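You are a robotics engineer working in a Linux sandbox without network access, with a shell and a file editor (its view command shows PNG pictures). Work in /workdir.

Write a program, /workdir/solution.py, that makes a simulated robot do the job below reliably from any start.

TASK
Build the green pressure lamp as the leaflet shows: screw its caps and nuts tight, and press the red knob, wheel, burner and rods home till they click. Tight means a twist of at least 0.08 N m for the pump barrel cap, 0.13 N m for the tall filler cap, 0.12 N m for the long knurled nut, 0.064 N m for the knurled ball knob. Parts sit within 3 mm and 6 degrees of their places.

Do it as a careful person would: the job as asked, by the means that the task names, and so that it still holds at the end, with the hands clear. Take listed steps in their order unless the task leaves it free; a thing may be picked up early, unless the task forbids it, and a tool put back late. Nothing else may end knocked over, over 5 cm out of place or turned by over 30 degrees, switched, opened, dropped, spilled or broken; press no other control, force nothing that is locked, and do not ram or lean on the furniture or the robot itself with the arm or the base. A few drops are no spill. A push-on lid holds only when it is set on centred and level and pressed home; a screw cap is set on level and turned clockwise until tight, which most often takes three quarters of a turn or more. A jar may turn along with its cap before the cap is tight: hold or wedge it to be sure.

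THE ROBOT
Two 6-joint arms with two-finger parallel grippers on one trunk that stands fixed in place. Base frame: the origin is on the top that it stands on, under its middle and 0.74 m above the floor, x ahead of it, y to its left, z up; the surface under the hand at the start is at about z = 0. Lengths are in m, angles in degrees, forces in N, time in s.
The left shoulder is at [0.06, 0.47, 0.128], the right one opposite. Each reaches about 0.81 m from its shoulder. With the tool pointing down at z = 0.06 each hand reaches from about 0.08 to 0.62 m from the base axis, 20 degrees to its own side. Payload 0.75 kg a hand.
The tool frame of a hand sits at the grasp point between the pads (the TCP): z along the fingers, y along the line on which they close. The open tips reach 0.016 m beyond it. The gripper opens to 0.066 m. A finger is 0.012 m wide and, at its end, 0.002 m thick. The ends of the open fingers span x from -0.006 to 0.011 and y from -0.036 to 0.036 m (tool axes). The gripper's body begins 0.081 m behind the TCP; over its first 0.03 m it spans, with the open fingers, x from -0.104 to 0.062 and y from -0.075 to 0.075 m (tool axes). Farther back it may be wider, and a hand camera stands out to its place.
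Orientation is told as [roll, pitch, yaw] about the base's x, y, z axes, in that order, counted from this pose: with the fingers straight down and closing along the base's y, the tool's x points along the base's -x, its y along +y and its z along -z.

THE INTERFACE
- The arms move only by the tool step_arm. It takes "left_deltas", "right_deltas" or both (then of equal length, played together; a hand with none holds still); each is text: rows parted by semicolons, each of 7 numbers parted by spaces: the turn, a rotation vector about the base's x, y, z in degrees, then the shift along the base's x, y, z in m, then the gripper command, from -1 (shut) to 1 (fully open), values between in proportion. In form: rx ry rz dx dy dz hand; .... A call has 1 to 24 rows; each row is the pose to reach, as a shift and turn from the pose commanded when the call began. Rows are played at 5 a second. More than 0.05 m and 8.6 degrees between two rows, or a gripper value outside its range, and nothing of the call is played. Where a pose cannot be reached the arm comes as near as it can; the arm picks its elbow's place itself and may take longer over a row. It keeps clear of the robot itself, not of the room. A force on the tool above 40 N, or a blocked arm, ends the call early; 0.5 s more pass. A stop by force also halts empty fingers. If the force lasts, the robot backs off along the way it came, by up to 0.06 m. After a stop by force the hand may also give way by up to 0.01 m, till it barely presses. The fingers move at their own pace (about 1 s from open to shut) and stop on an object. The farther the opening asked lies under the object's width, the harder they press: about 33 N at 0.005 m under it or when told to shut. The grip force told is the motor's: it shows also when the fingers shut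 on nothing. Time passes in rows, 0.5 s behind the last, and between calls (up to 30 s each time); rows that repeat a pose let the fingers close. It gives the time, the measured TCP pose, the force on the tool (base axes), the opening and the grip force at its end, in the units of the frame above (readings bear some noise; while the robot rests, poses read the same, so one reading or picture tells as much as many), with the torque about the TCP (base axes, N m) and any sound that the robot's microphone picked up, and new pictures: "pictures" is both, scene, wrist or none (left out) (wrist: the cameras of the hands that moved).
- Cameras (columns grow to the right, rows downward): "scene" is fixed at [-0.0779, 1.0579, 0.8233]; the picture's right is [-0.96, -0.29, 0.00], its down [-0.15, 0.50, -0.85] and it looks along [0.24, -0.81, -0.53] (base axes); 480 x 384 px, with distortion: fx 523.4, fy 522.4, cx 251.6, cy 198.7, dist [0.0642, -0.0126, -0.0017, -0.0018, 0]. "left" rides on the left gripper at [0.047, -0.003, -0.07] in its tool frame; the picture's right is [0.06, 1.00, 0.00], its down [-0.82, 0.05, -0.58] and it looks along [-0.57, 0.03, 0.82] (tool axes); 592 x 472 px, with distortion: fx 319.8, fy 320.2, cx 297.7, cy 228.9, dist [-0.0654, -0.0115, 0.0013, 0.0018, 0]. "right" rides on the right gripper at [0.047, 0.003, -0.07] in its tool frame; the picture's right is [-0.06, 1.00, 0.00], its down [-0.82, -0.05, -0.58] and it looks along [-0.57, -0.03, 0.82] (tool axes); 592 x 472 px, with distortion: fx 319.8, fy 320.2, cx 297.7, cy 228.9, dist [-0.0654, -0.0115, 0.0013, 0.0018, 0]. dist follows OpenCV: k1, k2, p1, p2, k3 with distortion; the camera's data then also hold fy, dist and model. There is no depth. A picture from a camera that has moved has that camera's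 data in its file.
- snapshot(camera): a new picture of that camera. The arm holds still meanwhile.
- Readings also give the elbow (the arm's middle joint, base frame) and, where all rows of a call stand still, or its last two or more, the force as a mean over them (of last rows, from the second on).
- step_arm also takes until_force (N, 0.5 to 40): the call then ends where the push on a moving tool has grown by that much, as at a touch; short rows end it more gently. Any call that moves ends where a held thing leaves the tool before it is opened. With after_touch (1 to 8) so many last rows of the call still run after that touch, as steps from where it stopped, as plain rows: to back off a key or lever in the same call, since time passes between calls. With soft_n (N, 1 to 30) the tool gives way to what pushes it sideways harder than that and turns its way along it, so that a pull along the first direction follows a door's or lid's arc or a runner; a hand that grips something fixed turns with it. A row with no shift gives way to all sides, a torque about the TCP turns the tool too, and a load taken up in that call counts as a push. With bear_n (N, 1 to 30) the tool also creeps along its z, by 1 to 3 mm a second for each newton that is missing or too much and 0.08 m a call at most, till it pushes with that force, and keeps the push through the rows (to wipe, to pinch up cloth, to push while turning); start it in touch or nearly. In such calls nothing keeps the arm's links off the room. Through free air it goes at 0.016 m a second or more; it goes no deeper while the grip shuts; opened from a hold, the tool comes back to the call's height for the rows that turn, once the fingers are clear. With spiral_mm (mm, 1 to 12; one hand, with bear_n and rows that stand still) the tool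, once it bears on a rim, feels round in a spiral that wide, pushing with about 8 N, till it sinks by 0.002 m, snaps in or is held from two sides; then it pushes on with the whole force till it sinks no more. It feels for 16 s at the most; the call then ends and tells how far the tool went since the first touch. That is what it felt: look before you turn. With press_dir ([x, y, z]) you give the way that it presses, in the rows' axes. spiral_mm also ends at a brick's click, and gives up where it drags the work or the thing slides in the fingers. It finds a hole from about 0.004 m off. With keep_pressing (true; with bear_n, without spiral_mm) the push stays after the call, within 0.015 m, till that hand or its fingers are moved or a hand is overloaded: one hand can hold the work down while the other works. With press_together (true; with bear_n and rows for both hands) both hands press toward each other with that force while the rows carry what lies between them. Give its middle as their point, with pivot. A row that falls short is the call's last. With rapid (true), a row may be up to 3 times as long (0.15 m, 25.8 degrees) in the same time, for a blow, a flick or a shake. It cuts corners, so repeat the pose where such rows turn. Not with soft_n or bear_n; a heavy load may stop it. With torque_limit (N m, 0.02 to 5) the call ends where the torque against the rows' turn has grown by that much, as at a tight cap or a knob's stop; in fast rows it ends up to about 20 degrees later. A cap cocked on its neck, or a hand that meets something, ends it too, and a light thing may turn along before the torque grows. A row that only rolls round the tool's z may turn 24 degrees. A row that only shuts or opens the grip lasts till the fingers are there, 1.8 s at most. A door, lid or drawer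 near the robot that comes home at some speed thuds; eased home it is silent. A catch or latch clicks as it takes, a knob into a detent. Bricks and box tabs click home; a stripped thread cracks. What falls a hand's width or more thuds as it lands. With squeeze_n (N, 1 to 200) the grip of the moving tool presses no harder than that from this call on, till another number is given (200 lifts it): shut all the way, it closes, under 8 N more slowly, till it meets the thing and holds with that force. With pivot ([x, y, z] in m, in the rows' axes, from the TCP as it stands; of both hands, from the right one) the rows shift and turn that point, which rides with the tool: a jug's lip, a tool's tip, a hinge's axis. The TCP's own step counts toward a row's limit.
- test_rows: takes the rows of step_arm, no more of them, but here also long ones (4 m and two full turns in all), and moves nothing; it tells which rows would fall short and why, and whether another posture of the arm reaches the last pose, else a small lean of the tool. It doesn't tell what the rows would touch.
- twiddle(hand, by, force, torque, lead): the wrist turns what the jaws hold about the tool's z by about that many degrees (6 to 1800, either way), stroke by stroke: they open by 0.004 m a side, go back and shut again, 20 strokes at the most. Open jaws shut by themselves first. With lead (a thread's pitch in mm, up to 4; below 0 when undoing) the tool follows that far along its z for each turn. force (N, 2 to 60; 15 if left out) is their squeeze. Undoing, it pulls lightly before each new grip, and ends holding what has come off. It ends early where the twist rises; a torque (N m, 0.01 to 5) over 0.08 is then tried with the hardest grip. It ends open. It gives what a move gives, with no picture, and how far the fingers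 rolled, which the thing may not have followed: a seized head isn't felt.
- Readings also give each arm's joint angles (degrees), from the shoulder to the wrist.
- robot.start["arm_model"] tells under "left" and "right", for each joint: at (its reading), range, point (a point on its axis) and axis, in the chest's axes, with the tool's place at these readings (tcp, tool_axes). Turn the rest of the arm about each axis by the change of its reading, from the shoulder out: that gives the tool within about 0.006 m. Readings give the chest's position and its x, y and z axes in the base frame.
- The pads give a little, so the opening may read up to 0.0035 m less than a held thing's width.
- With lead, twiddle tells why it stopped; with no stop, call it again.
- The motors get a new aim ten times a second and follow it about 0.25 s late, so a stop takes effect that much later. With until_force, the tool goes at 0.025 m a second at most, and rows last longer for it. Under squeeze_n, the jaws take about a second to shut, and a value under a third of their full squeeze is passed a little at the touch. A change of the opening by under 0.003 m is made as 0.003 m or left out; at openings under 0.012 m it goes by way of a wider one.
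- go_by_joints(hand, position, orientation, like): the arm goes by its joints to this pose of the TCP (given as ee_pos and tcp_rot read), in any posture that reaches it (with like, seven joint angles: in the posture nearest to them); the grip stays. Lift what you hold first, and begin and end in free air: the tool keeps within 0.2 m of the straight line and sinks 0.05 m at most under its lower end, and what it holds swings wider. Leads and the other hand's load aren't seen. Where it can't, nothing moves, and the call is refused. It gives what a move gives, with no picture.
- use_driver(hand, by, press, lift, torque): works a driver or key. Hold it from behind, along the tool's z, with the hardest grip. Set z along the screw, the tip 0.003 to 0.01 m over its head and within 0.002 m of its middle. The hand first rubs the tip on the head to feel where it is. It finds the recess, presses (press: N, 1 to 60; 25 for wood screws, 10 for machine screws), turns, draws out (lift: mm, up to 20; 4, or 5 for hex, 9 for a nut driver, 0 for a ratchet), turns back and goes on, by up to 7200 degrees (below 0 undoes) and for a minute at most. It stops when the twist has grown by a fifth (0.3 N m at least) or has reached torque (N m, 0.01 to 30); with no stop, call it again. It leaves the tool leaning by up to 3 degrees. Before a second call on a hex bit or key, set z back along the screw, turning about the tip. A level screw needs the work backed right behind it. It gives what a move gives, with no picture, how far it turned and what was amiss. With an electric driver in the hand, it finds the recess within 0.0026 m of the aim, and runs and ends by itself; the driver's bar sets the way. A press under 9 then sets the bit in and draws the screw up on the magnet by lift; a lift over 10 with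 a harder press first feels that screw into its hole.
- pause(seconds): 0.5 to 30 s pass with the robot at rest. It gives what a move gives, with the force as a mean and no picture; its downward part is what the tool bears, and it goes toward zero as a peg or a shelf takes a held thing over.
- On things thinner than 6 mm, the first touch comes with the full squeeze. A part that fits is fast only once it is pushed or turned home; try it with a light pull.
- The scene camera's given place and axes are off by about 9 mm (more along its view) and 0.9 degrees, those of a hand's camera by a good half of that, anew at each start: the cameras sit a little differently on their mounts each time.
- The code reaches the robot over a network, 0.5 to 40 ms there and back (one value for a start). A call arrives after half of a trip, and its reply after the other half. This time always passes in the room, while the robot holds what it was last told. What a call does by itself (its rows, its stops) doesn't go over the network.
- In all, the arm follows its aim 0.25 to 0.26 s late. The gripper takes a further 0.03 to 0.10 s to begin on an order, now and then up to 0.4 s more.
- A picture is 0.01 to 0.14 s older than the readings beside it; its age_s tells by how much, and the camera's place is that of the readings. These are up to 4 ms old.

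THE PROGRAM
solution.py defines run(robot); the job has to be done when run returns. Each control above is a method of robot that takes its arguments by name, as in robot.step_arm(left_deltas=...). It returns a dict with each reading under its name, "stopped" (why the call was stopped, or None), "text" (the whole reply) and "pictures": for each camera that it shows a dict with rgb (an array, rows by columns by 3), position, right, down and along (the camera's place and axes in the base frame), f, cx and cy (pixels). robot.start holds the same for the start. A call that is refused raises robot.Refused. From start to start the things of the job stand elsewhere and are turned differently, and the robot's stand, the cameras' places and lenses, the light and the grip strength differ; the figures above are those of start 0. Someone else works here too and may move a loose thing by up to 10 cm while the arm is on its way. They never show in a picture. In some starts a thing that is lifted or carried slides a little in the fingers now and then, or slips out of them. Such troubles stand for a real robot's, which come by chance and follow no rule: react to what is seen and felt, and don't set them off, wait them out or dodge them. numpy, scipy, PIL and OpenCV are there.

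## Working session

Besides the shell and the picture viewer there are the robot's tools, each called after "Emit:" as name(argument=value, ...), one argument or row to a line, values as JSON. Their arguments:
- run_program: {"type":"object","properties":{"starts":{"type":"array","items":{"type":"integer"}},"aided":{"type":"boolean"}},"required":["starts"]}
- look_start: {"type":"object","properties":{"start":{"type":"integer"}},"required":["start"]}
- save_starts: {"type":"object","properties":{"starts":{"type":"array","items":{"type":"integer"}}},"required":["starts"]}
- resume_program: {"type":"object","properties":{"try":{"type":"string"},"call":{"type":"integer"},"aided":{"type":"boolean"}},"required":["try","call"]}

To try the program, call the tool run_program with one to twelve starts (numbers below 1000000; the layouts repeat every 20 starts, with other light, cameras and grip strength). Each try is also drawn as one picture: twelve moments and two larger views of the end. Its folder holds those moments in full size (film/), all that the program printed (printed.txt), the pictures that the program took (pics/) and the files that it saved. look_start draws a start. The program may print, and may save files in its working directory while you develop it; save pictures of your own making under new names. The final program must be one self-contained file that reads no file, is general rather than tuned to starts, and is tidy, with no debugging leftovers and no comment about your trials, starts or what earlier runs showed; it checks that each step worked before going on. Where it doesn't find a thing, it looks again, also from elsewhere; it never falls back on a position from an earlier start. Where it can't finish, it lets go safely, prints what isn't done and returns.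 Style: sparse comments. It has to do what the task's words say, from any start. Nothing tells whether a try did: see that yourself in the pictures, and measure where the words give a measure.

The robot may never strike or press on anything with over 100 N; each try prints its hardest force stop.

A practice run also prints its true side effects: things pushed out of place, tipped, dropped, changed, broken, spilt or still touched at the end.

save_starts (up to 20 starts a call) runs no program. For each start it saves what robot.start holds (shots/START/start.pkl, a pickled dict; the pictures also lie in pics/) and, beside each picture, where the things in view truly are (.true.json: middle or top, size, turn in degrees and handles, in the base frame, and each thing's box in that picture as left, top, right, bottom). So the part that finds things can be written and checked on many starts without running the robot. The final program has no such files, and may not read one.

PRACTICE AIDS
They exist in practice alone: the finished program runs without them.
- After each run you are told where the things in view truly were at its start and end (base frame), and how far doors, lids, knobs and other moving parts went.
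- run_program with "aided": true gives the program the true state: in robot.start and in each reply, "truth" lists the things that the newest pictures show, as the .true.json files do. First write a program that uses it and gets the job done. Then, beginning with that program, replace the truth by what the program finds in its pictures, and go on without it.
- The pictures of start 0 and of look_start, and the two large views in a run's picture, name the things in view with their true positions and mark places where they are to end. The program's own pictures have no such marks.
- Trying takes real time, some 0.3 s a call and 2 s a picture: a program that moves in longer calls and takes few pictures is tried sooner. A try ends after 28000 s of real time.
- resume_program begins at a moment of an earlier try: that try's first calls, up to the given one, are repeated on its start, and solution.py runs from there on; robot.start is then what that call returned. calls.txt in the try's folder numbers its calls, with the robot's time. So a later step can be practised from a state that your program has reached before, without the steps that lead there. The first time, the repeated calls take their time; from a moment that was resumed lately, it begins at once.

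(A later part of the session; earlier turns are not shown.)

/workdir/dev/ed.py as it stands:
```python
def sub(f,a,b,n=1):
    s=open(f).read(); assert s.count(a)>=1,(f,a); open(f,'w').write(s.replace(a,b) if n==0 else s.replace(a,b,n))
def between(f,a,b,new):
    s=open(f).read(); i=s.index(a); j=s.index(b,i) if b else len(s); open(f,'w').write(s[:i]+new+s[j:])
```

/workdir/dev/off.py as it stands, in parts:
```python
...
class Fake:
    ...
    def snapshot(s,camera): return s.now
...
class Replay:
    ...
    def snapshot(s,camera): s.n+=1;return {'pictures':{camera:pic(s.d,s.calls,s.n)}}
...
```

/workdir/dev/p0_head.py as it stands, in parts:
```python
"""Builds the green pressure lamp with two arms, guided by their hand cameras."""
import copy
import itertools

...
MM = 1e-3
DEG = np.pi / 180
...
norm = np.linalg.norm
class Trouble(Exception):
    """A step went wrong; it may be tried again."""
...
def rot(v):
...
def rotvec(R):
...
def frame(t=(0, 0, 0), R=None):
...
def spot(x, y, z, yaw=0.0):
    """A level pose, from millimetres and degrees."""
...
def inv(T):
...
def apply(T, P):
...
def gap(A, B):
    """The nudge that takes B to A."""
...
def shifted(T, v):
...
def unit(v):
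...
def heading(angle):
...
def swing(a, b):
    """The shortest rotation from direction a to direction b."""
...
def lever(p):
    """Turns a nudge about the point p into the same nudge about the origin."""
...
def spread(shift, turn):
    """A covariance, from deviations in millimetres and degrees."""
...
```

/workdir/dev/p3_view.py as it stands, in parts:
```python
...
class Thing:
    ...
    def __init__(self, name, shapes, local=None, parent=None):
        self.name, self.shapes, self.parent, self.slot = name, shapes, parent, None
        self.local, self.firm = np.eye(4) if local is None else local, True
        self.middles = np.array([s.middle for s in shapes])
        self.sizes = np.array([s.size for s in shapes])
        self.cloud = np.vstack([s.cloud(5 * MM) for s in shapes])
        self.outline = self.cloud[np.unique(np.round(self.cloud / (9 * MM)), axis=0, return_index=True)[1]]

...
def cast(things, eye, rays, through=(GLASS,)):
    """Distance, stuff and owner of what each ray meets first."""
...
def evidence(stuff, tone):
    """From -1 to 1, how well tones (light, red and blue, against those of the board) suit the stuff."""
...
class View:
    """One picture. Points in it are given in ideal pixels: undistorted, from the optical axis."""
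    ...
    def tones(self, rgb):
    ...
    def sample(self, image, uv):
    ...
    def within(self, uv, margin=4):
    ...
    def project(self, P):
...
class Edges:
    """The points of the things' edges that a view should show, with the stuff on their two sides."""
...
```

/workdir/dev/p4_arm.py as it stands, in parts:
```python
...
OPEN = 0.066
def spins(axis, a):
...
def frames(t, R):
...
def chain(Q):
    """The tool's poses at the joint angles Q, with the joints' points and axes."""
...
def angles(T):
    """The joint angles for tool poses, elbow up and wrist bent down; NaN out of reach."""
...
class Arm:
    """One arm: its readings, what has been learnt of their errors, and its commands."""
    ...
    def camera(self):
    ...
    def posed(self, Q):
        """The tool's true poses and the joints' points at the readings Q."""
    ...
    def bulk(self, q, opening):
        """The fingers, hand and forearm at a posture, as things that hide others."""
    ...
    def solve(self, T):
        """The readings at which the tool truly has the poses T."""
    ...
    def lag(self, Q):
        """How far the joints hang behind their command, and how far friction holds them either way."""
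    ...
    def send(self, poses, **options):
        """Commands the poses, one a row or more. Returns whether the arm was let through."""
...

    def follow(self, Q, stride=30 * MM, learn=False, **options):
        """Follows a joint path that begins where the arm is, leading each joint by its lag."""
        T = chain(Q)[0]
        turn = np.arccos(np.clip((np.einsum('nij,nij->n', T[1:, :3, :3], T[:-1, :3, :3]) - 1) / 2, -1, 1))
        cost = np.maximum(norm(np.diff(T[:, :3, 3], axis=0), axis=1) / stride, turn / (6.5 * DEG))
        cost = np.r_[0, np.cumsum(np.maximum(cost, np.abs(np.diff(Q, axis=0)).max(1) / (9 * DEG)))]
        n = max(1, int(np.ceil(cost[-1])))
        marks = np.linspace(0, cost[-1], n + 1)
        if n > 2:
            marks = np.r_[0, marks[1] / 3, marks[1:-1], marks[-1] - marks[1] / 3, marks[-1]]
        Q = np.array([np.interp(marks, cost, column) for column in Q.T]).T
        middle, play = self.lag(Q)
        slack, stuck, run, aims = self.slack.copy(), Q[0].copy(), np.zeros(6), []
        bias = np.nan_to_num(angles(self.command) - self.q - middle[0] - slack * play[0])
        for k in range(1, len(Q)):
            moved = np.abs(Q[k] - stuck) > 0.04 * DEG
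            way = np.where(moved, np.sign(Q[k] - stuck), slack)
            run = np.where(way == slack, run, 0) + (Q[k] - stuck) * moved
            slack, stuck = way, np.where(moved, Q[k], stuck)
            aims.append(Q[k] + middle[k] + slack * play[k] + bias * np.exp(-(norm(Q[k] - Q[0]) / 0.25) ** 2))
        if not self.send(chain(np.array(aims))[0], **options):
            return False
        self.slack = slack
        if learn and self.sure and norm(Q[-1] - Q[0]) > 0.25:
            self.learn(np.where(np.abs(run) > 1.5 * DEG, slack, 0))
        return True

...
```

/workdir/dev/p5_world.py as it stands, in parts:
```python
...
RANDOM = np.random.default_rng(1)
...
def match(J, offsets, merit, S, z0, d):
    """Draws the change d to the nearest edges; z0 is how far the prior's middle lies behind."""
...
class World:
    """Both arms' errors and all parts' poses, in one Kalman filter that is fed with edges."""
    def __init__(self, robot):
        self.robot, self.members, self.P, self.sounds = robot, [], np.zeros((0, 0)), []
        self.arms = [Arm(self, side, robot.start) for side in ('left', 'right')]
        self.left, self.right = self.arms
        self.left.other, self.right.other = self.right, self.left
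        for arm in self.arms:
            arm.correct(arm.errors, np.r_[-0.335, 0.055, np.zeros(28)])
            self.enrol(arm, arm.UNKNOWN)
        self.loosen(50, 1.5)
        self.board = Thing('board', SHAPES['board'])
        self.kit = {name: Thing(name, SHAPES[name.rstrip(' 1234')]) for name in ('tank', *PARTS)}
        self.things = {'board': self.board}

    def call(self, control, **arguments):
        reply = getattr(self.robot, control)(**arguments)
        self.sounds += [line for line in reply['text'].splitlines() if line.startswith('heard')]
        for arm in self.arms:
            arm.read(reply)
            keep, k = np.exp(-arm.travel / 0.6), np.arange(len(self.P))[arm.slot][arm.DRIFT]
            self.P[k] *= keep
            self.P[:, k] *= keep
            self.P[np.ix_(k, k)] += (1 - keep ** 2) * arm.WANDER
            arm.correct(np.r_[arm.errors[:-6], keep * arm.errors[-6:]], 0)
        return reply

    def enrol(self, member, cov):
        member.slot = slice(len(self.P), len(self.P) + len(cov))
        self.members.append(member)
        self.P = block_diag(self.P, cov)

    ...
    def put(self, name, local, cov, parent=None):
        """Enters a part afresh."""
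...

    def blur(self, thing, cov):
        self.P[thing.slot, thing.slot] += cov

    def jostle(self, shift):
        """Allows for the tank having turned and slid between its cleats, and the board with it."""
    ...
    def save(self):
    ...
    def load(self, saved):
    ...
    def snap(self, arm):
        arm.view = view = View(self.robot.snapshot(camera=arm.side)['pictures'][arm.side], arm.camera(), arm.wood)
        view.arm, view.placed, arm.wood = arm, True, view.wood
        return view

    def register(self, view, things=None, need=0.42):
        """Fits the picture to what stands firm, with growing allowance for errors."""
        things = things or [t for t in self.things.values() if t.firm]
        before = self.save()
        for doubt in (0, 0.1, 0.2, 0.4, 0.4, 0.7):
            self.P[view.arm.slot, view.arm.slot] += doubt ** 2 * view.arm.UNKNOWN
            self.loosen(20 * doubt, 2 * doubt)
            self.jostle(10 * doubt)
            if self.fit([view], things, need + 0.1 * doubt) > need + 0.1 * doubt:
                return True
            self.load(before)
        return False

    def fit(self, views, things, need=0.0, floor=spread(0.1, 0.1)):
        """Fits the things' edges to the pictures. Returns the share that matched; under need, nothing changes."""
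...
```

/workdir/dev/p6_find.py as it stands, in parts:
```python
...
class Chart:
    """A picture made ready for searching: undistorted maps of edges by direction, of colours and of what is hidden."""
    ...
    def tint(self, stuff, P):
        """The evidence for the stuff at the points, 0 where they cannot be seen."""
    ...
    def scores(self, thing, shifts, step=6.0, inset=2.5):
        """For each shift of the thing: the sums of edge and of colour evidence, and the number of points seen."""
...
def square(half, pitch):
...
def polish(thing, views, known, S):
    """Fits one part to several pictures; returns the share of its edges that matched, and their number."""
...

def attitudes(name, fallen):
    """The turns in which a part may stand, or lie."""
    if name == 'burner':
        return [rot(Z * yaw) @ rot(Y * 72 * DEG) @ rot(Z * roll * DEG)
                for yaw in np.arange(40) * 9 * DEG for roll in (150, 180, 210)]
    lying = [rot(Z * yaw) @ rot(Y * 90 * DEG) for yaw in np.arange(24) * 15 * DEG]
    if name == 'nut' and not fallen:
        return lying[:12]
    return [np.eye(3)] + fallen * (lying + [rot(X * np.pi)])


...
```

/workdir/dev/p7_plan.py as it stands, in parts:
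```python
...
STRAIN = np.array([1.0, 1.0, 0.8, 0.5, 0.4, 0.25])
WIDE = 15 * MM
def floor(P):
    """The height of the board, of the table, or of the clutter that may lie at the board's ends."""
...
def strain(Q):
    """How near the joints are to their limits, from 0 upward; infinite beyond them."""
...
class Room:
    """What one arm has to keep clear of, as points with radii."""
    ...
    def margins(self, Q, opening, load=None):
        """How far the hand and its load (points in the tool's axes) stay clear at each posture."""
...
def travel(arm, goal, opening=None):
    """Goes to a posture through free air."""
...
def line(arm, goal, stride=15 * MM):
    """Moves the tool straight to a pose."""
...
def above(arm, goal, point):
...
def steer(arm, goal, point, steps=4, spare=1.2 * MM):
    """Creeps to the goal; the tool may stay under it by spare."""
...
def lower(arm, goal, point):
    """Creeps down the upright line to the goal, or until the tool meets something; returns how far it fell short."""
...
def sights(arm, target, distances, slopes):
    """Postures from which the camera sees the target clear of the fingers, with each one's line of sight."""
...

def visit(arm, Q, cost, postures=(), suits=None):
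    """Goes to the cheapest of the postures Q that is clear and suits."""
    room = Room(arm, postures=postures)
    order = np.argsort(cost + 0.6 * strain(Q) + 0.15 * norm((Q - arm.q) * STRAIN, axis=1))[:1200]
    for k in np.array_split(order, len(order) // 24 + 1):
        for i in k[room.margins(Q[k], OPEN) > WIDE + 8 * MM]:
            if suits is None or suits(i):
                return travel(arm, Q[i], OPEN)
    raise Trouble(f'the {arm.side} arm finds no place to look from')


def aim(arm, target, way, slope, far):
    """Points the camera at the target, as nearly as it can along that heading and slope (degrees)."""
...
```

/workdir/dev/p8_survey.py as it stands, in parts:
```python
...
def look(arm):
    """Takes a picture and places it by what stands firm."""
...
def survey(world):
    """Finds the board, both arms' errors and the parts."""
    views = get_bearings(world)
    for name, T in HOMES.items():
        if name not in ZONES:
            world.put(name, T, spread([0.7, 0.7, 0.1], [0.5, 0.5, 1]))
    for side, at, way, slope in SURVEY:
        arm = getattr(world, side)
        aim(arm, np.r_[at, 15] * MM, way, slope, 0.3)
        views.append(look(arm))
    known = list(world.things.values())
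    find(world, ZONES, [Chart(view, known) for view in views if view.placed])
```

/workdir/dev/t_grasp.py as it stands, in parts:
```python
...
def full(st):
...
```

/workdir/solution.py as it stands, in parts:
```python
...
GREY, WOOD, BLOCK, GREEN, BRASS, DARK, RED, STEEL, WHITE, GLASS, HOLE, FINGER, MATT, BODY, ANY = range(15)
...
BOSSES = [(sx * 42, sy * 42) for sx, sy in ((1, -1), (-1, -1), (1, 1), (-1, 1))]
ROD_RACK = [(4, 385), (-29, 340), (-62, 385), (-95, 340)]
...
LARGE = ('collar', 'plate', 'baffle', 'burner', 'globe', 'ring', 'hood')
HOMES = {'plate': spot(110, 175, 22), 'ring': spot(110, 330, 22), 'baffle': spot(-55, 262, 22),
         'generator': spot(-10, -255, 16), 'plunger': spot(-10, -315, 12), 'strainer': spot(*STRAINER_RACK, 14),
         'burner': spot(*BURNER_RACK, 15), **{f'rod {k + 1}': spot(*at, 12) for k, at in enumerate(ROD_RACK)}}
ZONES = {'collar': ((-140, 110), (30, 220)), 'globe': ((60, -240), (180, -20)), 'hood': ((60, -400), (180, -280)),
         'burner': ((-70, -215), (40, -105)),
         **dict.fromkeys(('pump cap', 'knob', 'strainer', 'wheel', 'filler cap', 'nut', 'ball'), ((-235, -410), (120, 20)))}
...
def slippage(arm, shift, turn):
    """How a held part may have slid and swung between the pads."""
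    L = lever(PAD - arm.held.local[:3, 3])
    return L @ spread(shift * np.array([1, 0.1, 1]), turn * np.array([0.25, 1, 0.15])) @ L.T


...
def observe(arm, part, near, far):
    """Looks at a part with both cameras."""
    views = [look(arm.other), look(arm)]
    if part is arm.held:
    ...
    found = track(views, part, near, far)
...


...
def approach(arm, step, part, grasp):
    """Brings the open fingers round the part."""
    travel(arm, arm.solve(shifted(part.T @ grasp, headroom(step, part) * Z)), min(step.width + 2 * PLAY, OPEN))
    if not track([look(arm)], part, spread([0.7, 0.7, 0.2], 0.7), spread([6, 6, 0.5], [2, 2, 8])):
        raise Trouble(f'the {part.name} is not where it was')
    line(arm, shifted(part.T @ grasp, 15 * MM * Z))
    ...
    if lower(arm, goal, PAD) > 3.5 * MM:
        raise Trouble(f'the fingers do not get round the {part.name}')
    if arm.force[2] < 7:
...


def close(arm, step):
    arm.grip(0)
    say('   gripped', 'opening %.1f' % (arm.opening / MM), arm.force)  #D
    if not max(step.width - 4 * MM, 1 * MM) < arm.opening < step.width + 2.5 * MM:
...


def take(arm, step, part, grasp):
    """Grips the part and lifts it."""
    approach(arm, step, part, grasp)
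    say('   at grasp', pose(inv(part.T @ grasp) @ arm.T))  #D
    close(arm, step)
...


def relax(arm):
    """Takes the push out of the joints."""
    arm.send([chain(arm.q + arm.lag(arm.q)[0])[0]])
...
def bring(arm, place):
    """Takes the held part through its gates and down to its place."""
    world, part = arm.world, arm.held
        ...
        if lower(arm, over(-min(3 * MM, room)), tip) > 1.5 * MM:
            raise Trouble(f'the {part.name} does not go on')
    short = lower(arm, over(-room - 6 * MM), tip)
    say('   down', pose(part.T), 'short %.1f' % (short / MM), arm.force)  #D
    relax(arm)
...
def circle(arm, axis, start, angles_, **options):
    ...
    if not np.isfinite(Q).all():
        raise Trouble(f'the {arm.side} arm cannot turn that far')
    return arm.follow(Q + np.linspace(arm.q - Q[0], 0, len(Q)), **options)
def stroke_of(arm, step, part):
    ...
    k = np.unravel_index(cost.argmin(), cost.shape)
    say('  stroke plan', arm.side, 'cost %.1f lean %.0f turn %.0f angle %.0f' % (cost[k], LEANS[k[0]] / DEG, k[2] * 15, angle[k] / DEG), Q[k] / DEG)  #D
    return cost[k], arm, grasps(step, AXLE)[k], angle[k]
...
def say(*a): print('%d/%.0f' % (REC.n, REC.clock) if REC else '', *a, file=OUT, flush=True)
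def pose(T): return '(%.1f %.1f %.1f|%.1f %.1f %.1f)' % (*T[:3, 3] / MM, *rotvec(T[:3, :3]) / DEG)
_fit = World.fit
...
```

View /tmp/a.png

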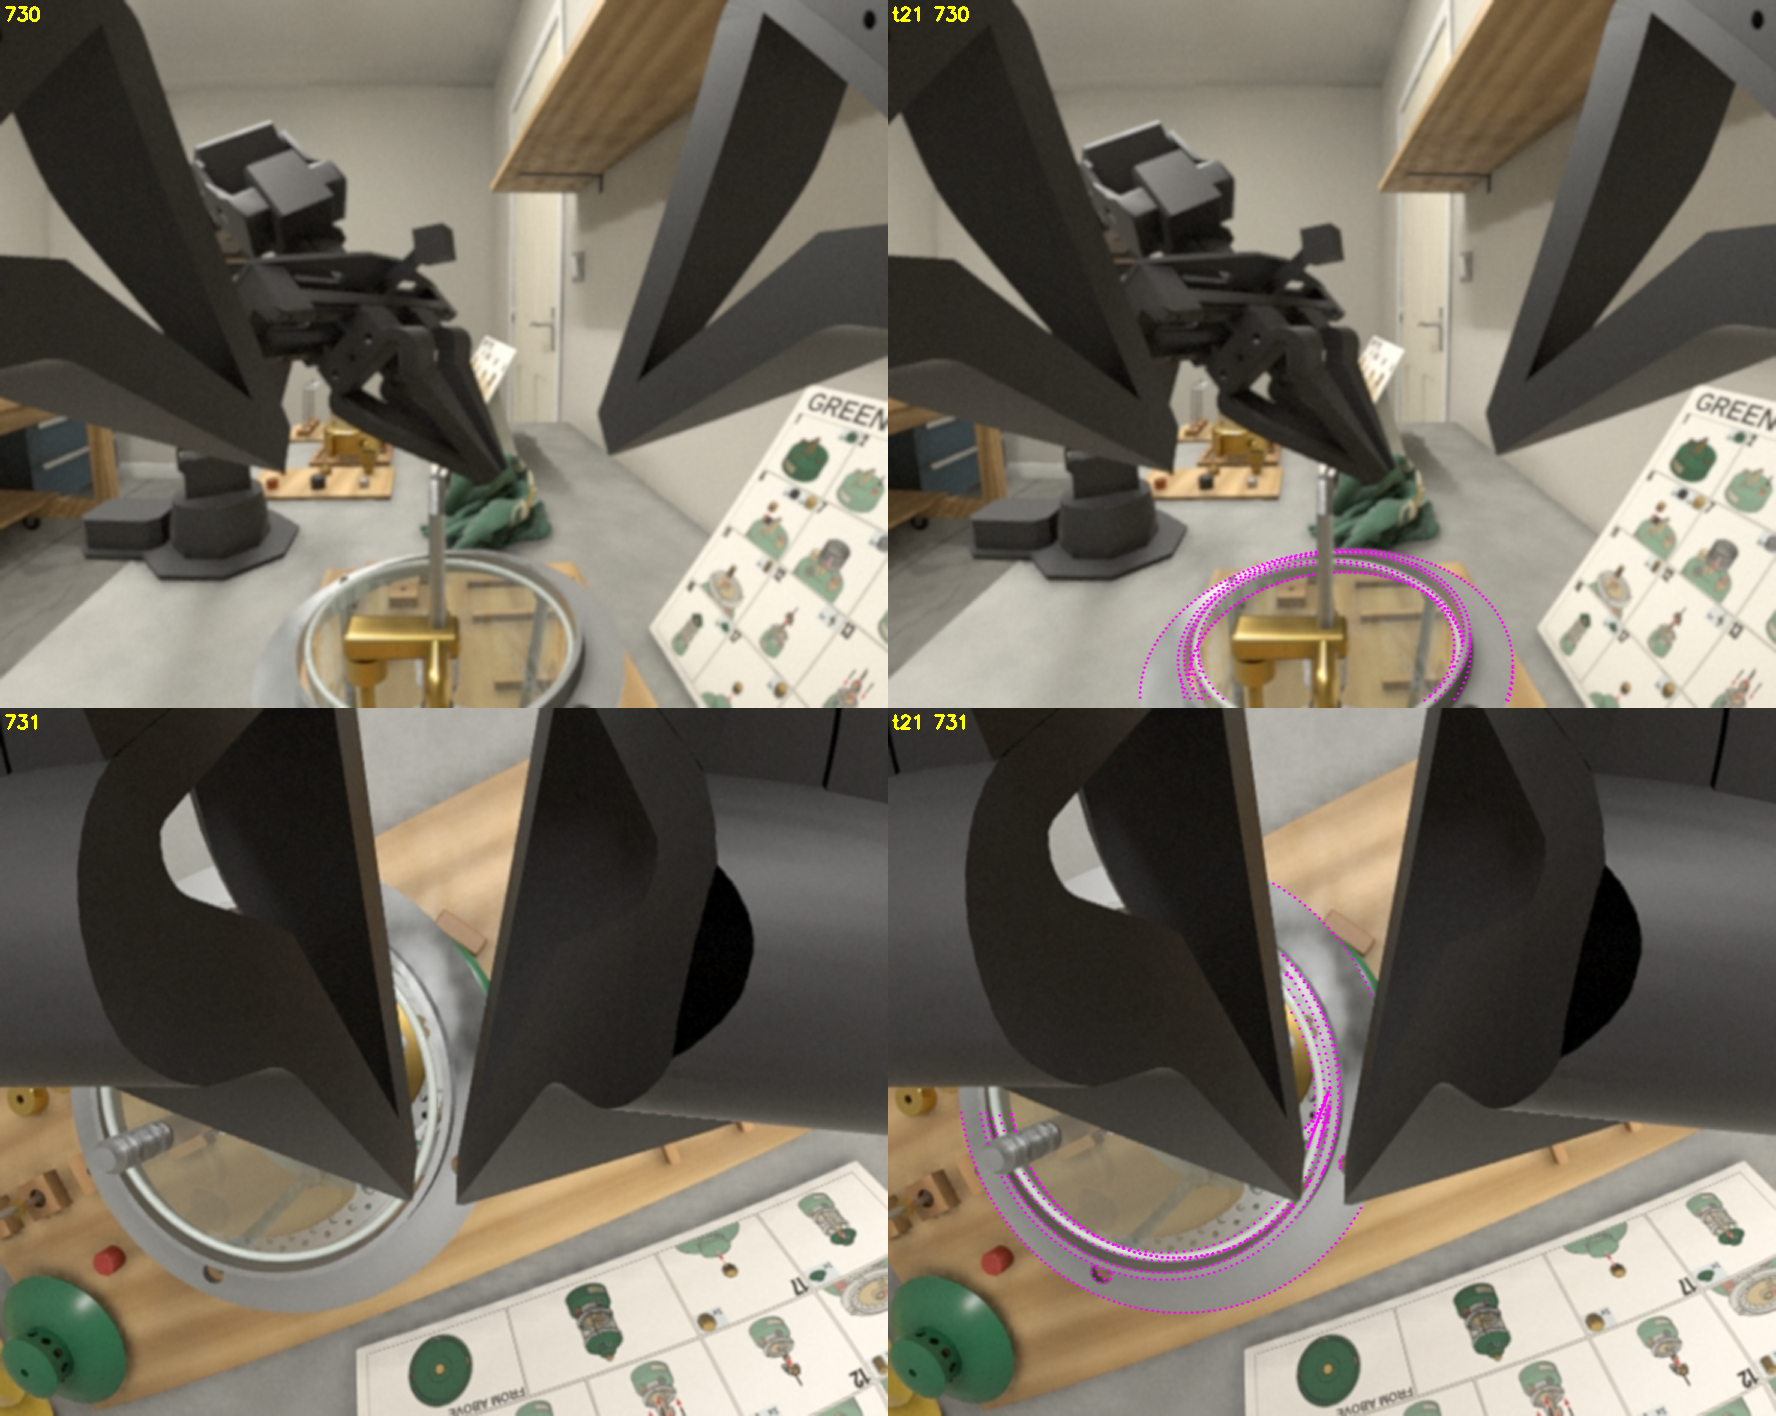

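```bash
cd /workdir/dev; export OMP_NUM_THREADS=1; cat > p9_grasp.py <<'E'


# ---------------------------------------------------------------- the leaflet (millimetres and degrees)

class Place:
    """A pose in the frame of a host. A part gets there from above, through gates: at each, a height on its own axis
    (the mouth) meets a point of another thing. A turn by period makes no difference (0: no turn does)."""

    def __init__(self, host, local, gates, period=0):
        self.host, self.local, self.period = host, local, period
        self.gates = [(mouth * MM, guide, np.array(point) * MM) for mouth, guide, point in gates]

    def pose(self, world, part=None):
        """The place in the board's frame, turned as nearly as may be like the part."""
        T = world.things[self.host].T @ self.local
        if part is None:
            return T
        R = T[:3, :3].T @ swing(part.T[:3, 2], T[:3, 2]) @ part.T[:3, :3]
        yaw = np.arctan2(R[1, 0], R[0, 0]) / DEG
        return T @ spot(0, 0, 0, self.period * round(yaw / self.period) if self.period else yaw)

    def heights(self, world):
        """How far above the place the part meets each gate."""
        level = self.pose(world)[2, 3]
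        return [apply(world.things[guide].T, point)[2] - mouth - level for mouth, guide, point in self.gates]

    def lift(self, world):
        return max(self.heights(world)) + 18 * MM


class Grip:
    """The fingers close on width, radius away from the part's axis, and reach down to the height low."""

    def __init__(self, width, low, radius=0.0):
        self.width, self.low, self.radius = width * MM, low * MM, radius * MM

    def holds(self, arm):
        return max(self.width - 4 * MM, 0.8 * MM) < arm.opening < self.width + 3 * MM


class Step:
    """One part: where on the tank it is set down, and how much deeper it then goes: screwed to a twist,
    pressed with the fingers on a ledge, or by its own weight."""

    def __init__(self, name, at, gates, grip, period=0, deeper=0.0, twist=0.0, ledge=None):
        self.name, self.place, self.grip = name, Place('tank', spot(*at), gates, period), grip
        self.deeper, self.twist, self.ledge = deeper * MM, twist, ledge
        self.falls = bool(deeper and not twist and not ledge)

    def offset(self, world):
        """How far the part is from its final place: sideways, upward and in angle."""
        part = world.things[self.name]
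        d = gap(part.T, self.place.pose(world, part))
        return norm(d[:2]), d[2] + self.deeper, norm(d[3:])

    def rests(self, world):
        """Whether the part is set down in its place."""
        aside, height, angle = self.offset(world)
        return aside < 3 * MM and -3 * MM < height < 2.5 * MM + self.deeper * (not self.falls) and angle < 7 * DEG


PUMP, FILLER, VALVE, FEED, MIDDLE = (0, -58), (0, 58), (-58, 0), (-27, 0), (0, 0)
PISTON, JET, STEM = ('plunger', (0, 0, 64.6)), ('generator', (0, 0, 82)), ('burner', (0, 0, 156.7))
STEPS = [
    Step('plunger', (*PUMP, 28.2), [(0, 'tank', (*PUMP, 76))], Grip(5.9, 52)),
    Step('pump cap', (*PUMP, 72.7), [(0, *PISTON), (11, *PISTON), (0, 'tank', (*PUMP, 76))], Grip(27, 3.5),
         deeper=4.9, twist=0.08),
    Step('knob', (*PUMP, 87.6), [(0, *PISTON)], Grip(19.6, 3.5), deeper=1.5, ledge=Grip(0, 18.5)),
    Step('strainer', (*FILLER, 67), [(0, 'tank', (*FILLER, 79.7))], Grip(20.9, 14.5)),
    Step('wheel', (*VALVE, 78), [(0, 'tank', (*VALVE, 84))], Grip(28.3, 3.5), deeper=1.8, ledge=Grip(0, 16.8)),
    Step('filler cap', (*FILLER, 74), [(0, 'strainer', (0, 0, 20.1)), (0, 'tank', (*FILLER, 79.7))], Grip(29, 8),
         deeper=4.8, twist=0.13),
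    Step('collar', (*MIDDLE, 64), [(0, 'tank', (*MIDDLE, 126)), (0, 'tank', (*MIDDLE, 92))], Grip(1.9, 32, 39.1)),
    Step('plate', (*MIDDLE, 110.2), [(0, 'tank', (*MIDDLE, 126))], Grip(2.3, 3.8, 51.8), period=360),
    Step('baffle', (*MIDDLE, 113), [(0, 'tank', (*MIDDLE, 126))], Grip(25.7, 3.8), period=360),
    Step('generator', (*FEED, 116.2), [(0, 'tank', (*FEED, 126))], Grip(5.7, 52)),
    Step('nut', (*FEED, 120), [(0, *JET), (26, *JET), (0, 'tank', (*FEED, 129))], Grip(20.6, 13),
         deeper=4.5, twist=0.12),
    Step('burner', (*MIDDLE, 115.3), [(0, 'tank', (*MIDDLE, 123.1))], Grip(5.9, 103), period=360,
         deeper=1.7, ledge=Grip(5.9, 100)),
    *[Step(f'rod {k + 1}', (*at, 114), [(0, 'plate', (*at, 12.8))], Grip(5.9, 66), deeper=1.5, ledge=Grip(4.7, 88))
      for k, at in enumerate(BOSSES)],
    Step('globe', (*MIDDLE, 112.6), [(0, *STEM), (0, 'plate', (0, 0, 105)), (0, 'plate', (0, 0, 8.5))],
         Grip(2.6, 84, 47.8)),
    Step('ring', (*MIDDLE, 209), [(0, *STEM), (0, 'globe', (0, 0, 99))], Grip(2.1, 4, 51.8), period=90, deeper=11.7),
    Step('hood', (*MIDDLE, 205.5), [(0, *STEM), (46, *STEM)], Grip(58, 37)),
    Step('ball', (*MIDDLE, 265.6), [(0, *STEM)], Grip(25, 5), deeper=3.2, twist=0.064),
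]
ROD_RACKS = [spot(*at, 12) for at in (*ROD_RACK, (-10, -255))]
RACKS = {'plunger': [HOMES['plunger']], 'burner': [HOMES['burner']], 'generator': [HOMES['generator']],
         **{f'rod {k + 1}': ROD_RACKS for k in range(4)}}
ANCHORS = np.array([(-70, -240, 0), (-70, 160, 0), (-180, -110, 0)]) * MM


def stations(world, part, lying):
    """Free places where a part can be put down, to be taken afresh."""
    others = [t for t in world.things.values() if t is not part]
    if part.name in RACKS and not lying:
        places = [Place('board', T, [(0, 'board', (*T[:2, 3] / MM, 26))]) for T in RACKS[part.name]]
        if part.name.startswith('rod'):
            places += [step.place for step in STEPS if step.name.startswith('rod') and step.name != part.name]
        return [place for place in places if all(norm(t.T[:3, 3] - place.pose(world)[:3, 3]) > 12 * MM for t in others)]
    turns = [rot(Z * yaw * DEG) @ rot(Y * 90 * DEG) for yaw in range(0, 360, 45)] if lying else [np.eye(3)]
    cloud = (part.cloud - part.middle) @ turns[0].T
    clutter = cKDTree(np.vstack([apply(t.T, t.cloud)[:, :2] for t in others]))
    places = []
    for anchor in ANCHORS:
        spots = anchor + square(60, 10)
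        room = clutter.query(spots[:, :2])[0] - norm(cloud[:, :2], axis=1).max()
        k = np.argmax(np.minimum(room, 30 * MM) - 0.15 * norm(spots - anchor, axis=1))
        for R in turns if room[k] > 8 * MM else ():
            T = frame(spots[k] + (floor(spots[k]) - cloud[:, 2].min()) * Z - R @ part.middle, R)
            places.append(Place('board', T, [(0, 'board', T[:3, 3] / MM + 6 * Z)]))
    return places


# ---------------------------------------------------------------- choosing grasps

LEANS, TURNS = np.arange(-170, 181, 10) * DEG, np.arange(24) * 15 * DEG
PAD, AXLE = np.array([2.5, 0, 9.8]) * MM, np.array([0.5, 0, 9.8]) * MM
DEPTH, TIP, PLAY = 5.5 * MM, 5.1 * MM, 4 * MM


def grasps(grip, pad=PAD):
    """The tool's poses in the part's frame, by lean, wall and turn."""
    lean, wall, turn = np.meshgrid(LEANS, (-1, 1) if grip.radius else (0,), TURNS, indexing='ij')
    R = spins(Z, turn) @ spins(Y, np.pi - lean)
    height = grip.low + np.maximum(DEPTH * np.cos(lean) + TIP * np.abs(np.sin(lean)), 3 * MM)
    return frames(height[..., None] * Z + wall[..., None] * grip.radius * R[..., 1] - R @ pad, R)


def rate(room, T, rise, opening):
    """The cost of each tool pose, reached from rise above it; infinite where it cannot be had. Also gives the postures."""
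    shape, T = T.shape[:-2], T.reshape(-1, 4, 4)
    Q = np.array([room.arm.solve(frames(T[:, :3, 3] + h * Z, T[:, :3, :3])) for h in levels(rise)])
    cost = strain(Q).max(0) + (np.arccos(-T[:, 2, 2].clip(-1, 1)) / (45 * DEG)) ** 2 + 3 * T[:, 2, 1] ** 2
    cost[(T[:, 2, 2] > -0.15) | (np.abs(T[:, 2, 1]) > 0.6) | ~(np.ptp(Q, axis=0).max(1) < 70 * DEG)] = np.inf
    tightest = np.full(len(T), 1.0)
    for postures in Q:
        k = np.flatnonzero(np.isfinite(cost) & (tightest > 1.2 * MM))
        tightest[k] = np.minimum(tightest[k], room.margins(postures[k], opening))
    cost += np.where(tightest > 1.2 * MM, 4 * np.exp(-np.abs(tightest) / (3 * MM)), np.inf)
    return cost.reshape(shape), Q[0].reshape(*shape, 6)


def levels(rise):
    return np.linspace(0, rise, 3 + int(rise / 0.06))


def column(arm, T, rise):
    """The postures on the way up from a tool pose."""
    return list(arm.solve(np.array([shifted(T, h * Z) for h in levels(rise)])))


def headroom(grip, part):
    """How far the hand has to rise to be clear of the part."""
    return max(0.035, apply(part.T, part.cloud)[:, 2].max() - apply(part.T, Z * grip.low)[2] + 0.018)


def reaches(arm, grip, part, pad=PAD):
    """The costs and postures of all grasps of a part where it is."""
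    room = Room(arm, [arm.other], [part, arm.world.board])
    return rate(room, part.T @ grasps(grip, pad), headroom(grip, part), grip.width + 2 * PLAY)


def sweeps(cost, Q):
    """For each grasp of a cap: the cost of the best clockwise stroke that begins with it, and its angle."""
    worst, best, angle = cost, np.full(cost.shape, np.inf), np.zeros(cost.shape)
    for n in range(1, 13):
        smooth = np.abs(np.roll(Q, n, -2) - np.roll(Q, n - 1, -2)).max(-1) < 40 * DEG
        worst = np.maximum(worst, np.where(smooth, np.roll(cost, n, -1), np.inf))
        better = worst + 12 / n < best
        best, angle = np.where(better, worst + 12 / n, best), np.where(better, n * 15 * DEG, angle)
    return best, angle


class Plan:
    """The one of the grasps G that serves best both to take a part and to put it at a place."""

    def __init__(self, arm, grip, part, place, G, picks):
        world = arm.world
        self.arm, self.place, self.lift, target = arm, place, place.lift(world), place.pose(world)
        T = target @ G
        T[~np.isfinite(picks).any(-1)] = np.nan
        room = Room(arm, [arm.other, part], [part.at(target), world.board])
        puts, Q = rate(room, T, self.lift, grip.width + 1.5 * PLAY)
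        link = np.where((np.subtract.outer(np.arange(24), np.arange(24)) * 15) % (place.period or 15), np.inf, 0)
        total = picks[..., None] + puts[..., None, :] + link
        lean, wall, first, second = np.unravel_index(total.argmin(), total.shape)
        self.cost, self.grasp = total.min(), G[lean, wall, first]
        self.target = T[lean, wall, second] @ inv(self.grasp)
        self.text = '%s to %s %s cost %.1f = %.1f + %.1f lean %.0f turn %.0f>%.0f %s' % (arm.side, place.host, pose(place.local), self.cost, picks[lean, wall, first], puts[lean, wall, second], LEANS[lean] / DEG, first * 15, second * 15, (Q[lean, wall, second] / DEG).round())  #D


def plans(world, grip, part, places):
    """The feasible ways to get the part to one of the places, the cheapest first."""
    found = []
    for arm in world.arms if places else ():
        if part is arm.held:
            G = frames(np.zeros(3), spins(Z, TURNS))[None, None] @ inv(part.local)
            picks = np.where(TURNS, np.inf, 0)[None, None]
        elif part is not arm.other.held:
            G, picks = grasps(grip), reaches(arm, grip, part)[0]
        if part is not arm.other.held and np.isfinite(picks).any():
            found += [Plan(arm, grip, part, place, G, picks) for place in places]
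    return sorted((plan for plan in found if np.isfinite(plan.cost)), key=lambda plan: plan.cost)


def choose(world, step, direct=True):
    """The plan that takes the part to its place or, where no good grasp serves for that, to a station on the way."""
    part = world.things[step.name]
    found = plans(world, step.grip, part, [step.place] * direct)[:1]
    for lying, good in ((False, 9), (True, 16)):
        if any(plan.cost < good for plan in found) or (lying and part.name == 'burner'):
            break
        for plan in plans(world, step.grip, part, stations(world, part, lying)):
            world.things[step.name] = ghost = part.at(plan.target)
            onward = plans(world, step.grip, ghost, [step.place])
            world.things[step.name] = part
            plan.cost += 1 + (onward[0].cost if onward else 50)
            found.append(plan)
            if plan.cost < 12:
                break
    if not found:
        raise Trouble(f'no grasp serves for the {step.name}')
    say('  plan', step.name, min(found, key=lambda plan: plan.cost).text, 'total %.1f' % min(plan.cost for plan in found))  #D
    return min(found, key=lambda plan: plan.cost)


def watch(arm, part, poses, grasp, opening, postures):
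    """Brings the idle arm to where it best sees the part, held at the poses, clear of the other arm's postures."""
    worker, stages = arm.other, []

    def insight(eye, q, ghost, hiding):
        view = copy.copy(eye.view)
        view.T = eye.posed(q)[0] @ eye.mount
        edges = Edges(view, [ghost], hiding, 6.0)
        J = np.c_[edges.push, np.cross(edges.P - ghost.T[:3, 3], edges.push)]
        return J.T @ J * 15 / (len(J) + 40)

    def doubt(q):
        fingers = arm.bulk(q, OPEN)[:2]
        variances = [np.diag(np.linalg.inv(known + insight(arm, q, ghost, scene + fingers)))
                     for ghost, scene, known in stages]
        return np.average(np.sqrt(variances) @ np.r_[np.array([1, 1, 0.4]) / MM, np.array([0.4, 0.4, 0]) / DEG],
                          weights=weights)

    for T in poses:
        ghost, q = part.at(T), worker.solve(T @ grasp)
        scene = [t for t in arm.world.things.values() if t is not part] + [ghost] + worker.bulk(q, opening)
        stages.append((ghost, scene, np.linalg.inv(spread(2, 4)) + 0.1 * insight(worker, q, ghost, scene[:-2])))
    weights = (3, 1)[:len(poses)]
    target = np.average([apply(T, 0.7 * part.middle) for T in poses], 0, weights)
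    Q, _, far, roll = sights(arm, target, np.array([0.14, 0.18, 0.24, 0.33]) + part.sizes.max() / 2, (14, 26, 38, 52))
    cost = 0.1 * np.abs(roll) + 0.3 * strain(Q) + 0.1 * norm((Q - arm.q) * STRAIN, axis=1)
    room, tried = Room(arm, postures=postures), []
    order = np.argsort(cost + 3 * far + RANDOM.random(len(Q)))[:900]
    for k in np.array_split(order, len(order) // 30 + 1):
        if len(tried) < 50:
            tried += [(cost[i] + doubt(Q[i]), i) for i in k[room.margins(Q[k], OPEN) > WIDE + 8 * MM]]
    if not tried:
        raise Trouble(f'the {arm.side} arm finds no place to look from')
    say('  watch', len(tried), 'best %.2f' % min(tried)[0], 'own %.2f' % cost[min(tried)[1]], 'far %.2f' % far[min(tried)[1]])  #D
    travel(arm, Q[min(tried)[1]], OPEN)
E
cat > pa_hands.py <<'E'


# ---------------------------------------------------------------- handling

GIVE = 1 / np.array([60, 265, 300, 15, 45, 15])


def slippage(arm, shift, turn):
    """How a held part may have slid and swung between the pads."""
    L = lever(PAD - arm.held.local[:3, 3])
    return L @ spread(shift * np.array([1, 0.1, 1]), turn * np.array([0.25, 1, 0.15])) @ L.T


def observe(arm, part, near, far):
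    """Looks at a part with both cameras."""
    views = [look(arm.other), look(arm)]
    if part is arm.held:
        arm.world.fit(views[:1], arm.fingers, 0.45, spread(0.2, 0.2))
    found = track(views, part, near, far)
    say('   observe', part.name, found, pose(part.T), 'local', pose(part.local))  #D
    return found


def check_load(arm, grip, scale=0.3, swings=()):
    """Finds how the part lies in the fingers; it may have swung by some of the angles."""
    world, part = arm.world, arm.held
    if not grip.holds(arm):
        raise Trouble(f'the {part.name} has slipped out')
    if observe(arm, part, slippage(arm, scale, 1.5 * scale), slippage(arm, 5, 10)) or not len(swings):
        return
    views, known = [arm.other.view, arm.view], [t for t in world.things.values() if t is not part]
    ghosts = [part.at(arm.T @ frame(PAD, rot(Y * angle)) @ shifted(part.local, -PAD)) for angle in swings]
    shares = [share * count / (count + 10) for share, count in (polish(g, views, known, spread(3, 5)) for g in ghosts)]
    say('   swings', np.array(shares))  #D
    if max(shares) > enough(part.name):
        part.local = inv(arm.T) @ ghosts[np.argmax(shares)].T
        track(views, part, slippage(arm, 1.5, 3) + spread(0.5, 1), slippage(arm, 5, 10))


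def approach(arm, grip, part, grasp):
    """Brings the open fingers round the part."""
    travel(arm, arm.solve(shifted(part.T @ grasp, headroom(grip, part) * Z)), min(grip.width + 2 * PLAY, OPEN))
    roll = np.abs(part.T[:3, 2])
    if not track([look(arm)], part, spread([0.7, 0.7, 0.2], 0.7), spread([6, 6, 0.5], np.array([2, 2, 8]) + 5 * roll)):
        arm.world.lose(part)
        raise Trouble(f'the {part.name} is not where it was')
    line(arm, shifted(part.T @ grasp, 15 * MM * Z))
    track([look(arm)], part, spread(0.2, 0.2), spread([2, 2, 0.3], 1))
    steer(arm, shifted(part.T @ grasp, 10 * MM * Z), PAD, 2, 3 * MM)
    goal = shifted(part.T @ grasp, -1.2 * MM * Z)
    if lower(arm, goal, PAD) > 3.5 * MM:
        raise Trouble(f'the fingers do not get round the {part.name}')
    if arm.force[2] < 7:
        steer(arm, goal, PAD, 2)
    say('   at grasp', pose(inv(part.T @ grasp) @ arm.T))  #D


def close(arm, grip, part):
    arm.grip(0)
    say('   gripped', 'opening %.1f' % (arm.opening / MM), arm.force)  #D
    if grip.width and not grip.holds(arm):
        raise Trouble(f'the {part.name} is not between the fingers')


def unthread(world, step):
    """How far the part has to rise to be clear of the lamp."""
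    d = world.things[step.name].T[:3, 3] - step.place.pose(world)[:3, 3]
    return max(step.place.lift(world) - d[2], 0) * (norm(d[:2]) < 15 * MM)


def take(arm, step, part, grasp):
    """Grips the part and lifts it."""
    approach(arm, step.grip, part, grasp)
    close(arm, step.grip, part)
    local, rise = inv(arm.T) @ part.T, max(headroom(step.grip, part), unthread(arm.world, step))
    arm.held, part.firm = part, False
    part.local = shifted(local, -Y * apply(local, apply(grasp, PAD))[1])
    arm.world.put(part.name, part.local, slippage(arm, 1, 2) + spread(0.3, 0.7), arm)
    line(arm, shifted(arm.T, rise * Z), 8 * MM)


def relax(arm):
    """Takes the push out of the joints."""
    arm.send([chain(arm.q + arm.lag(arm.q)[0])[0]])
    arm.slack = np.zeros(6)


def release(arm, grip, host):
    part = arm.held
    relax(arm)
    T = part.T
    arm.grip(grip.width + 1.5 * PLAY)
    arm.held = None
    arm.world.put(part.name, inv(host.T) @ T, spread(1, 2), host)


def bring(arm, grip, place, falls):
    """Takes the held part through its gates and down to its place."""
    world, part = arm.world, arm.held

    def over(height):
        R = place.pose(world, part)[:3, :3]
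        return frame(apply(world.things[guide].T, point) + (height - mouth) * Z, R) @ inv(part.local)

    def tip():
        return apply(part.local, mouth * Z)

    for k, (mouth, guide, point) in enumerate(place.gates):
        for height in (9 * MM, 4.5 * MM):
            if above(arm, over(height), tip()) > -1.5 * MM or not k:
                if k:
                    lower(arm, over(height), tip())
                else:
                    line(arm, over(np.clip(above(arm, over(0), tip()), height, height + 3 * MM)), 8 * MM)
                steer(arm, over(height), tip(), 2, 2 * MM)
                check_load(arm, grip)
        room, last = place.heights(world)[k], k == len(place.gates) - 1
        for attempt in range(6):
            aside = heading(2.4 * attempt) * 0.45 * MM * max(attempt - 1, 0) ** 0.7
            steer(arm, shifted(over(2 * MM), aside), tip())
            say('   gate', k, pose(part.T), 'off', (apply(arm.T, tip()) - apply(over(0), tip())) / MM)  #D
            short = lower(arm, shifted(over(-room - 6 * MM if last else -3 * MM), aside), tip()) - 6 * MM * last
            say('   down', pose(part.T), 'short %.1f' % (short / MM), arm.force)  #D
            if short < (min(0.5 * room, 3 * MM) if last else 1.5 * MM) + 3 * MM * falls:
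                break
            relax(arm)
            world.jostle(1)
            line(arm, shifted(arm.T, (5 * MM - above(arm, over(0), tip())) * Z), 6 * MM)
            check_load(arm, grip, 1)
        else:
            raise Trouble(f'the {part.name} does not go on')
    world.jostle(0.7)


def move(world, step, plan):
    """Takes the part, unless it is in hand already, and puts it at the plan's place."""
    arm, grip, part, swings = plan.arm, step.grip, world.things[step.name], np.arange(-60, 61, 10) * DEG

    def post_watcher():
        gates = plan.place.heights(world)
        stages = [shifted(plan.target, h * Z) for h in (gates[-1] + 6 * MM, gates[0] * (len(gates) > 1))]
        postures = column(arm, plan.target @ plan.grasp, plan.lift) + column(arm, part.T @ plan.grasp, headroom(grip, part))
        watch(arm.other, part, stages, plan.grasp, grip.width, postures)

    post_watcher()
    if arm.held is None:
        take(arm, step, part, plan.grasp)
        check_load(arm, grip, 1, swings)
    for _ in range(3):
        slid = gap(inv(part.local), plan.grasp)
        if norm(slid[:3]) > 5 * MM or norm(slid[3:]) > 8 * DEG:
            plan = choose(world, step)
            post_watcher()
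        before = part.local
        travel(arm, arm.solve(shifted(plan.target, plan.lift * Z) @ inv(part.local)))
        check_load(arm, grip, 1, swings)
        if norm(gap(inv(part.local), inv(before))[:3]) < 4 * MM:
            break
    falls = step.falls and plan.place is step.place
    bring(arm, grip, plan.place, falls)
    release(arm, grip, world.things[plan.place.host])
    line(arm, shifted(arm.T, min(headroom(grip, part), plan.lift) * Z))
    part.local = shifted(part.local, -step.deeper * falls * Z)
    part.firm = observe(arm, part, spread(0.3, 0.5), spread([4, 4, 4 + 3 * falls], 4))


# ---------------------------------------------------------------- pressing and screwing

def get_hold(world, grip, part, turning):
    """Brings the arm that suits best round a part that rests in its place. Gives it, its grasp and its stroke."""
    choices, pad = [], AXLE if turning else PAD
    for arm in world.arms:
        cost, Q = reaches(arm, grip, part, pad)
        cost, angle = sweeps(cost + 3 * (LEANS != 0)[:, None, None], Q) if turning else (
            cost + np.abs(LEANS)[:, None, None] / (15 * DEG), np.zeros(cost.shape))
        k = np.unravel_index(cost.argmin(), cost.shape)
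        say('  hold', arm.side, 'cost %.1f lean %.0f turn %.0f angle %.0f' % (cost[k], LEANS[k[0]] / DEG, k[2] * 15, angle[k] / DEG), Q[k] / DEG)  #D
        choices.append((cost[k], arm, grasps(grip, pad)[k], angle[k]))
    cost, arm, grasp, angle = min(choices, key=lambda choice: choice[0])
    if not np.isfinite(cost):
        raise Trouble(f'neither arm can get at the {part.name}')
    postures = [arm.solve(part.T @ frame(R=rot(-Z * a)) @ grasp) for a in np.linspace(0, angle, 7)]
    watch(arm.other, part, [part.T], grasp, grip.width, postures + column(arm, part.T @ grasp, headroom(grip, part)))
    approach(arm, grip, part, grasp)
    return arm, grasp, angle


def press(world, step):
    """Pushes the part down, ever harder, until it clicks."""
    part, grip = world.things[step.name], step.ledge
    arm, grasp, _ = get_hold(world, grip, part, False)
    close(arm, grip, part)
    lower(arm, shifted(part.T @ grasp, -8 * MM * Z), PAD)
    middle, play = arm.lag(arm.q)
    lead, start = middle - np.sign(arm.J[2]) * play * [0, 1, 1, 0, 0, 0], arm.T
    for force in range(6, 50, 3):
        arm.send([chain(arm.q + lead - force * GIVE * arm.J[2])[0]])
        say('     press', force, (apply(arm.T, PAD) - apply(start, PAD)) / MM, arm.force, (angles(arm.command) - arm.q) / DEG, world.sounds)  #D
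        if world.clicked() or norm(arm.force) > 35 or norm(apply(arm.T, PAD) - apply(start, PAD)) > 14 * MM:
            break
    relax(arm)
    arm.grip(grip.width + 1.5 * PLAY)
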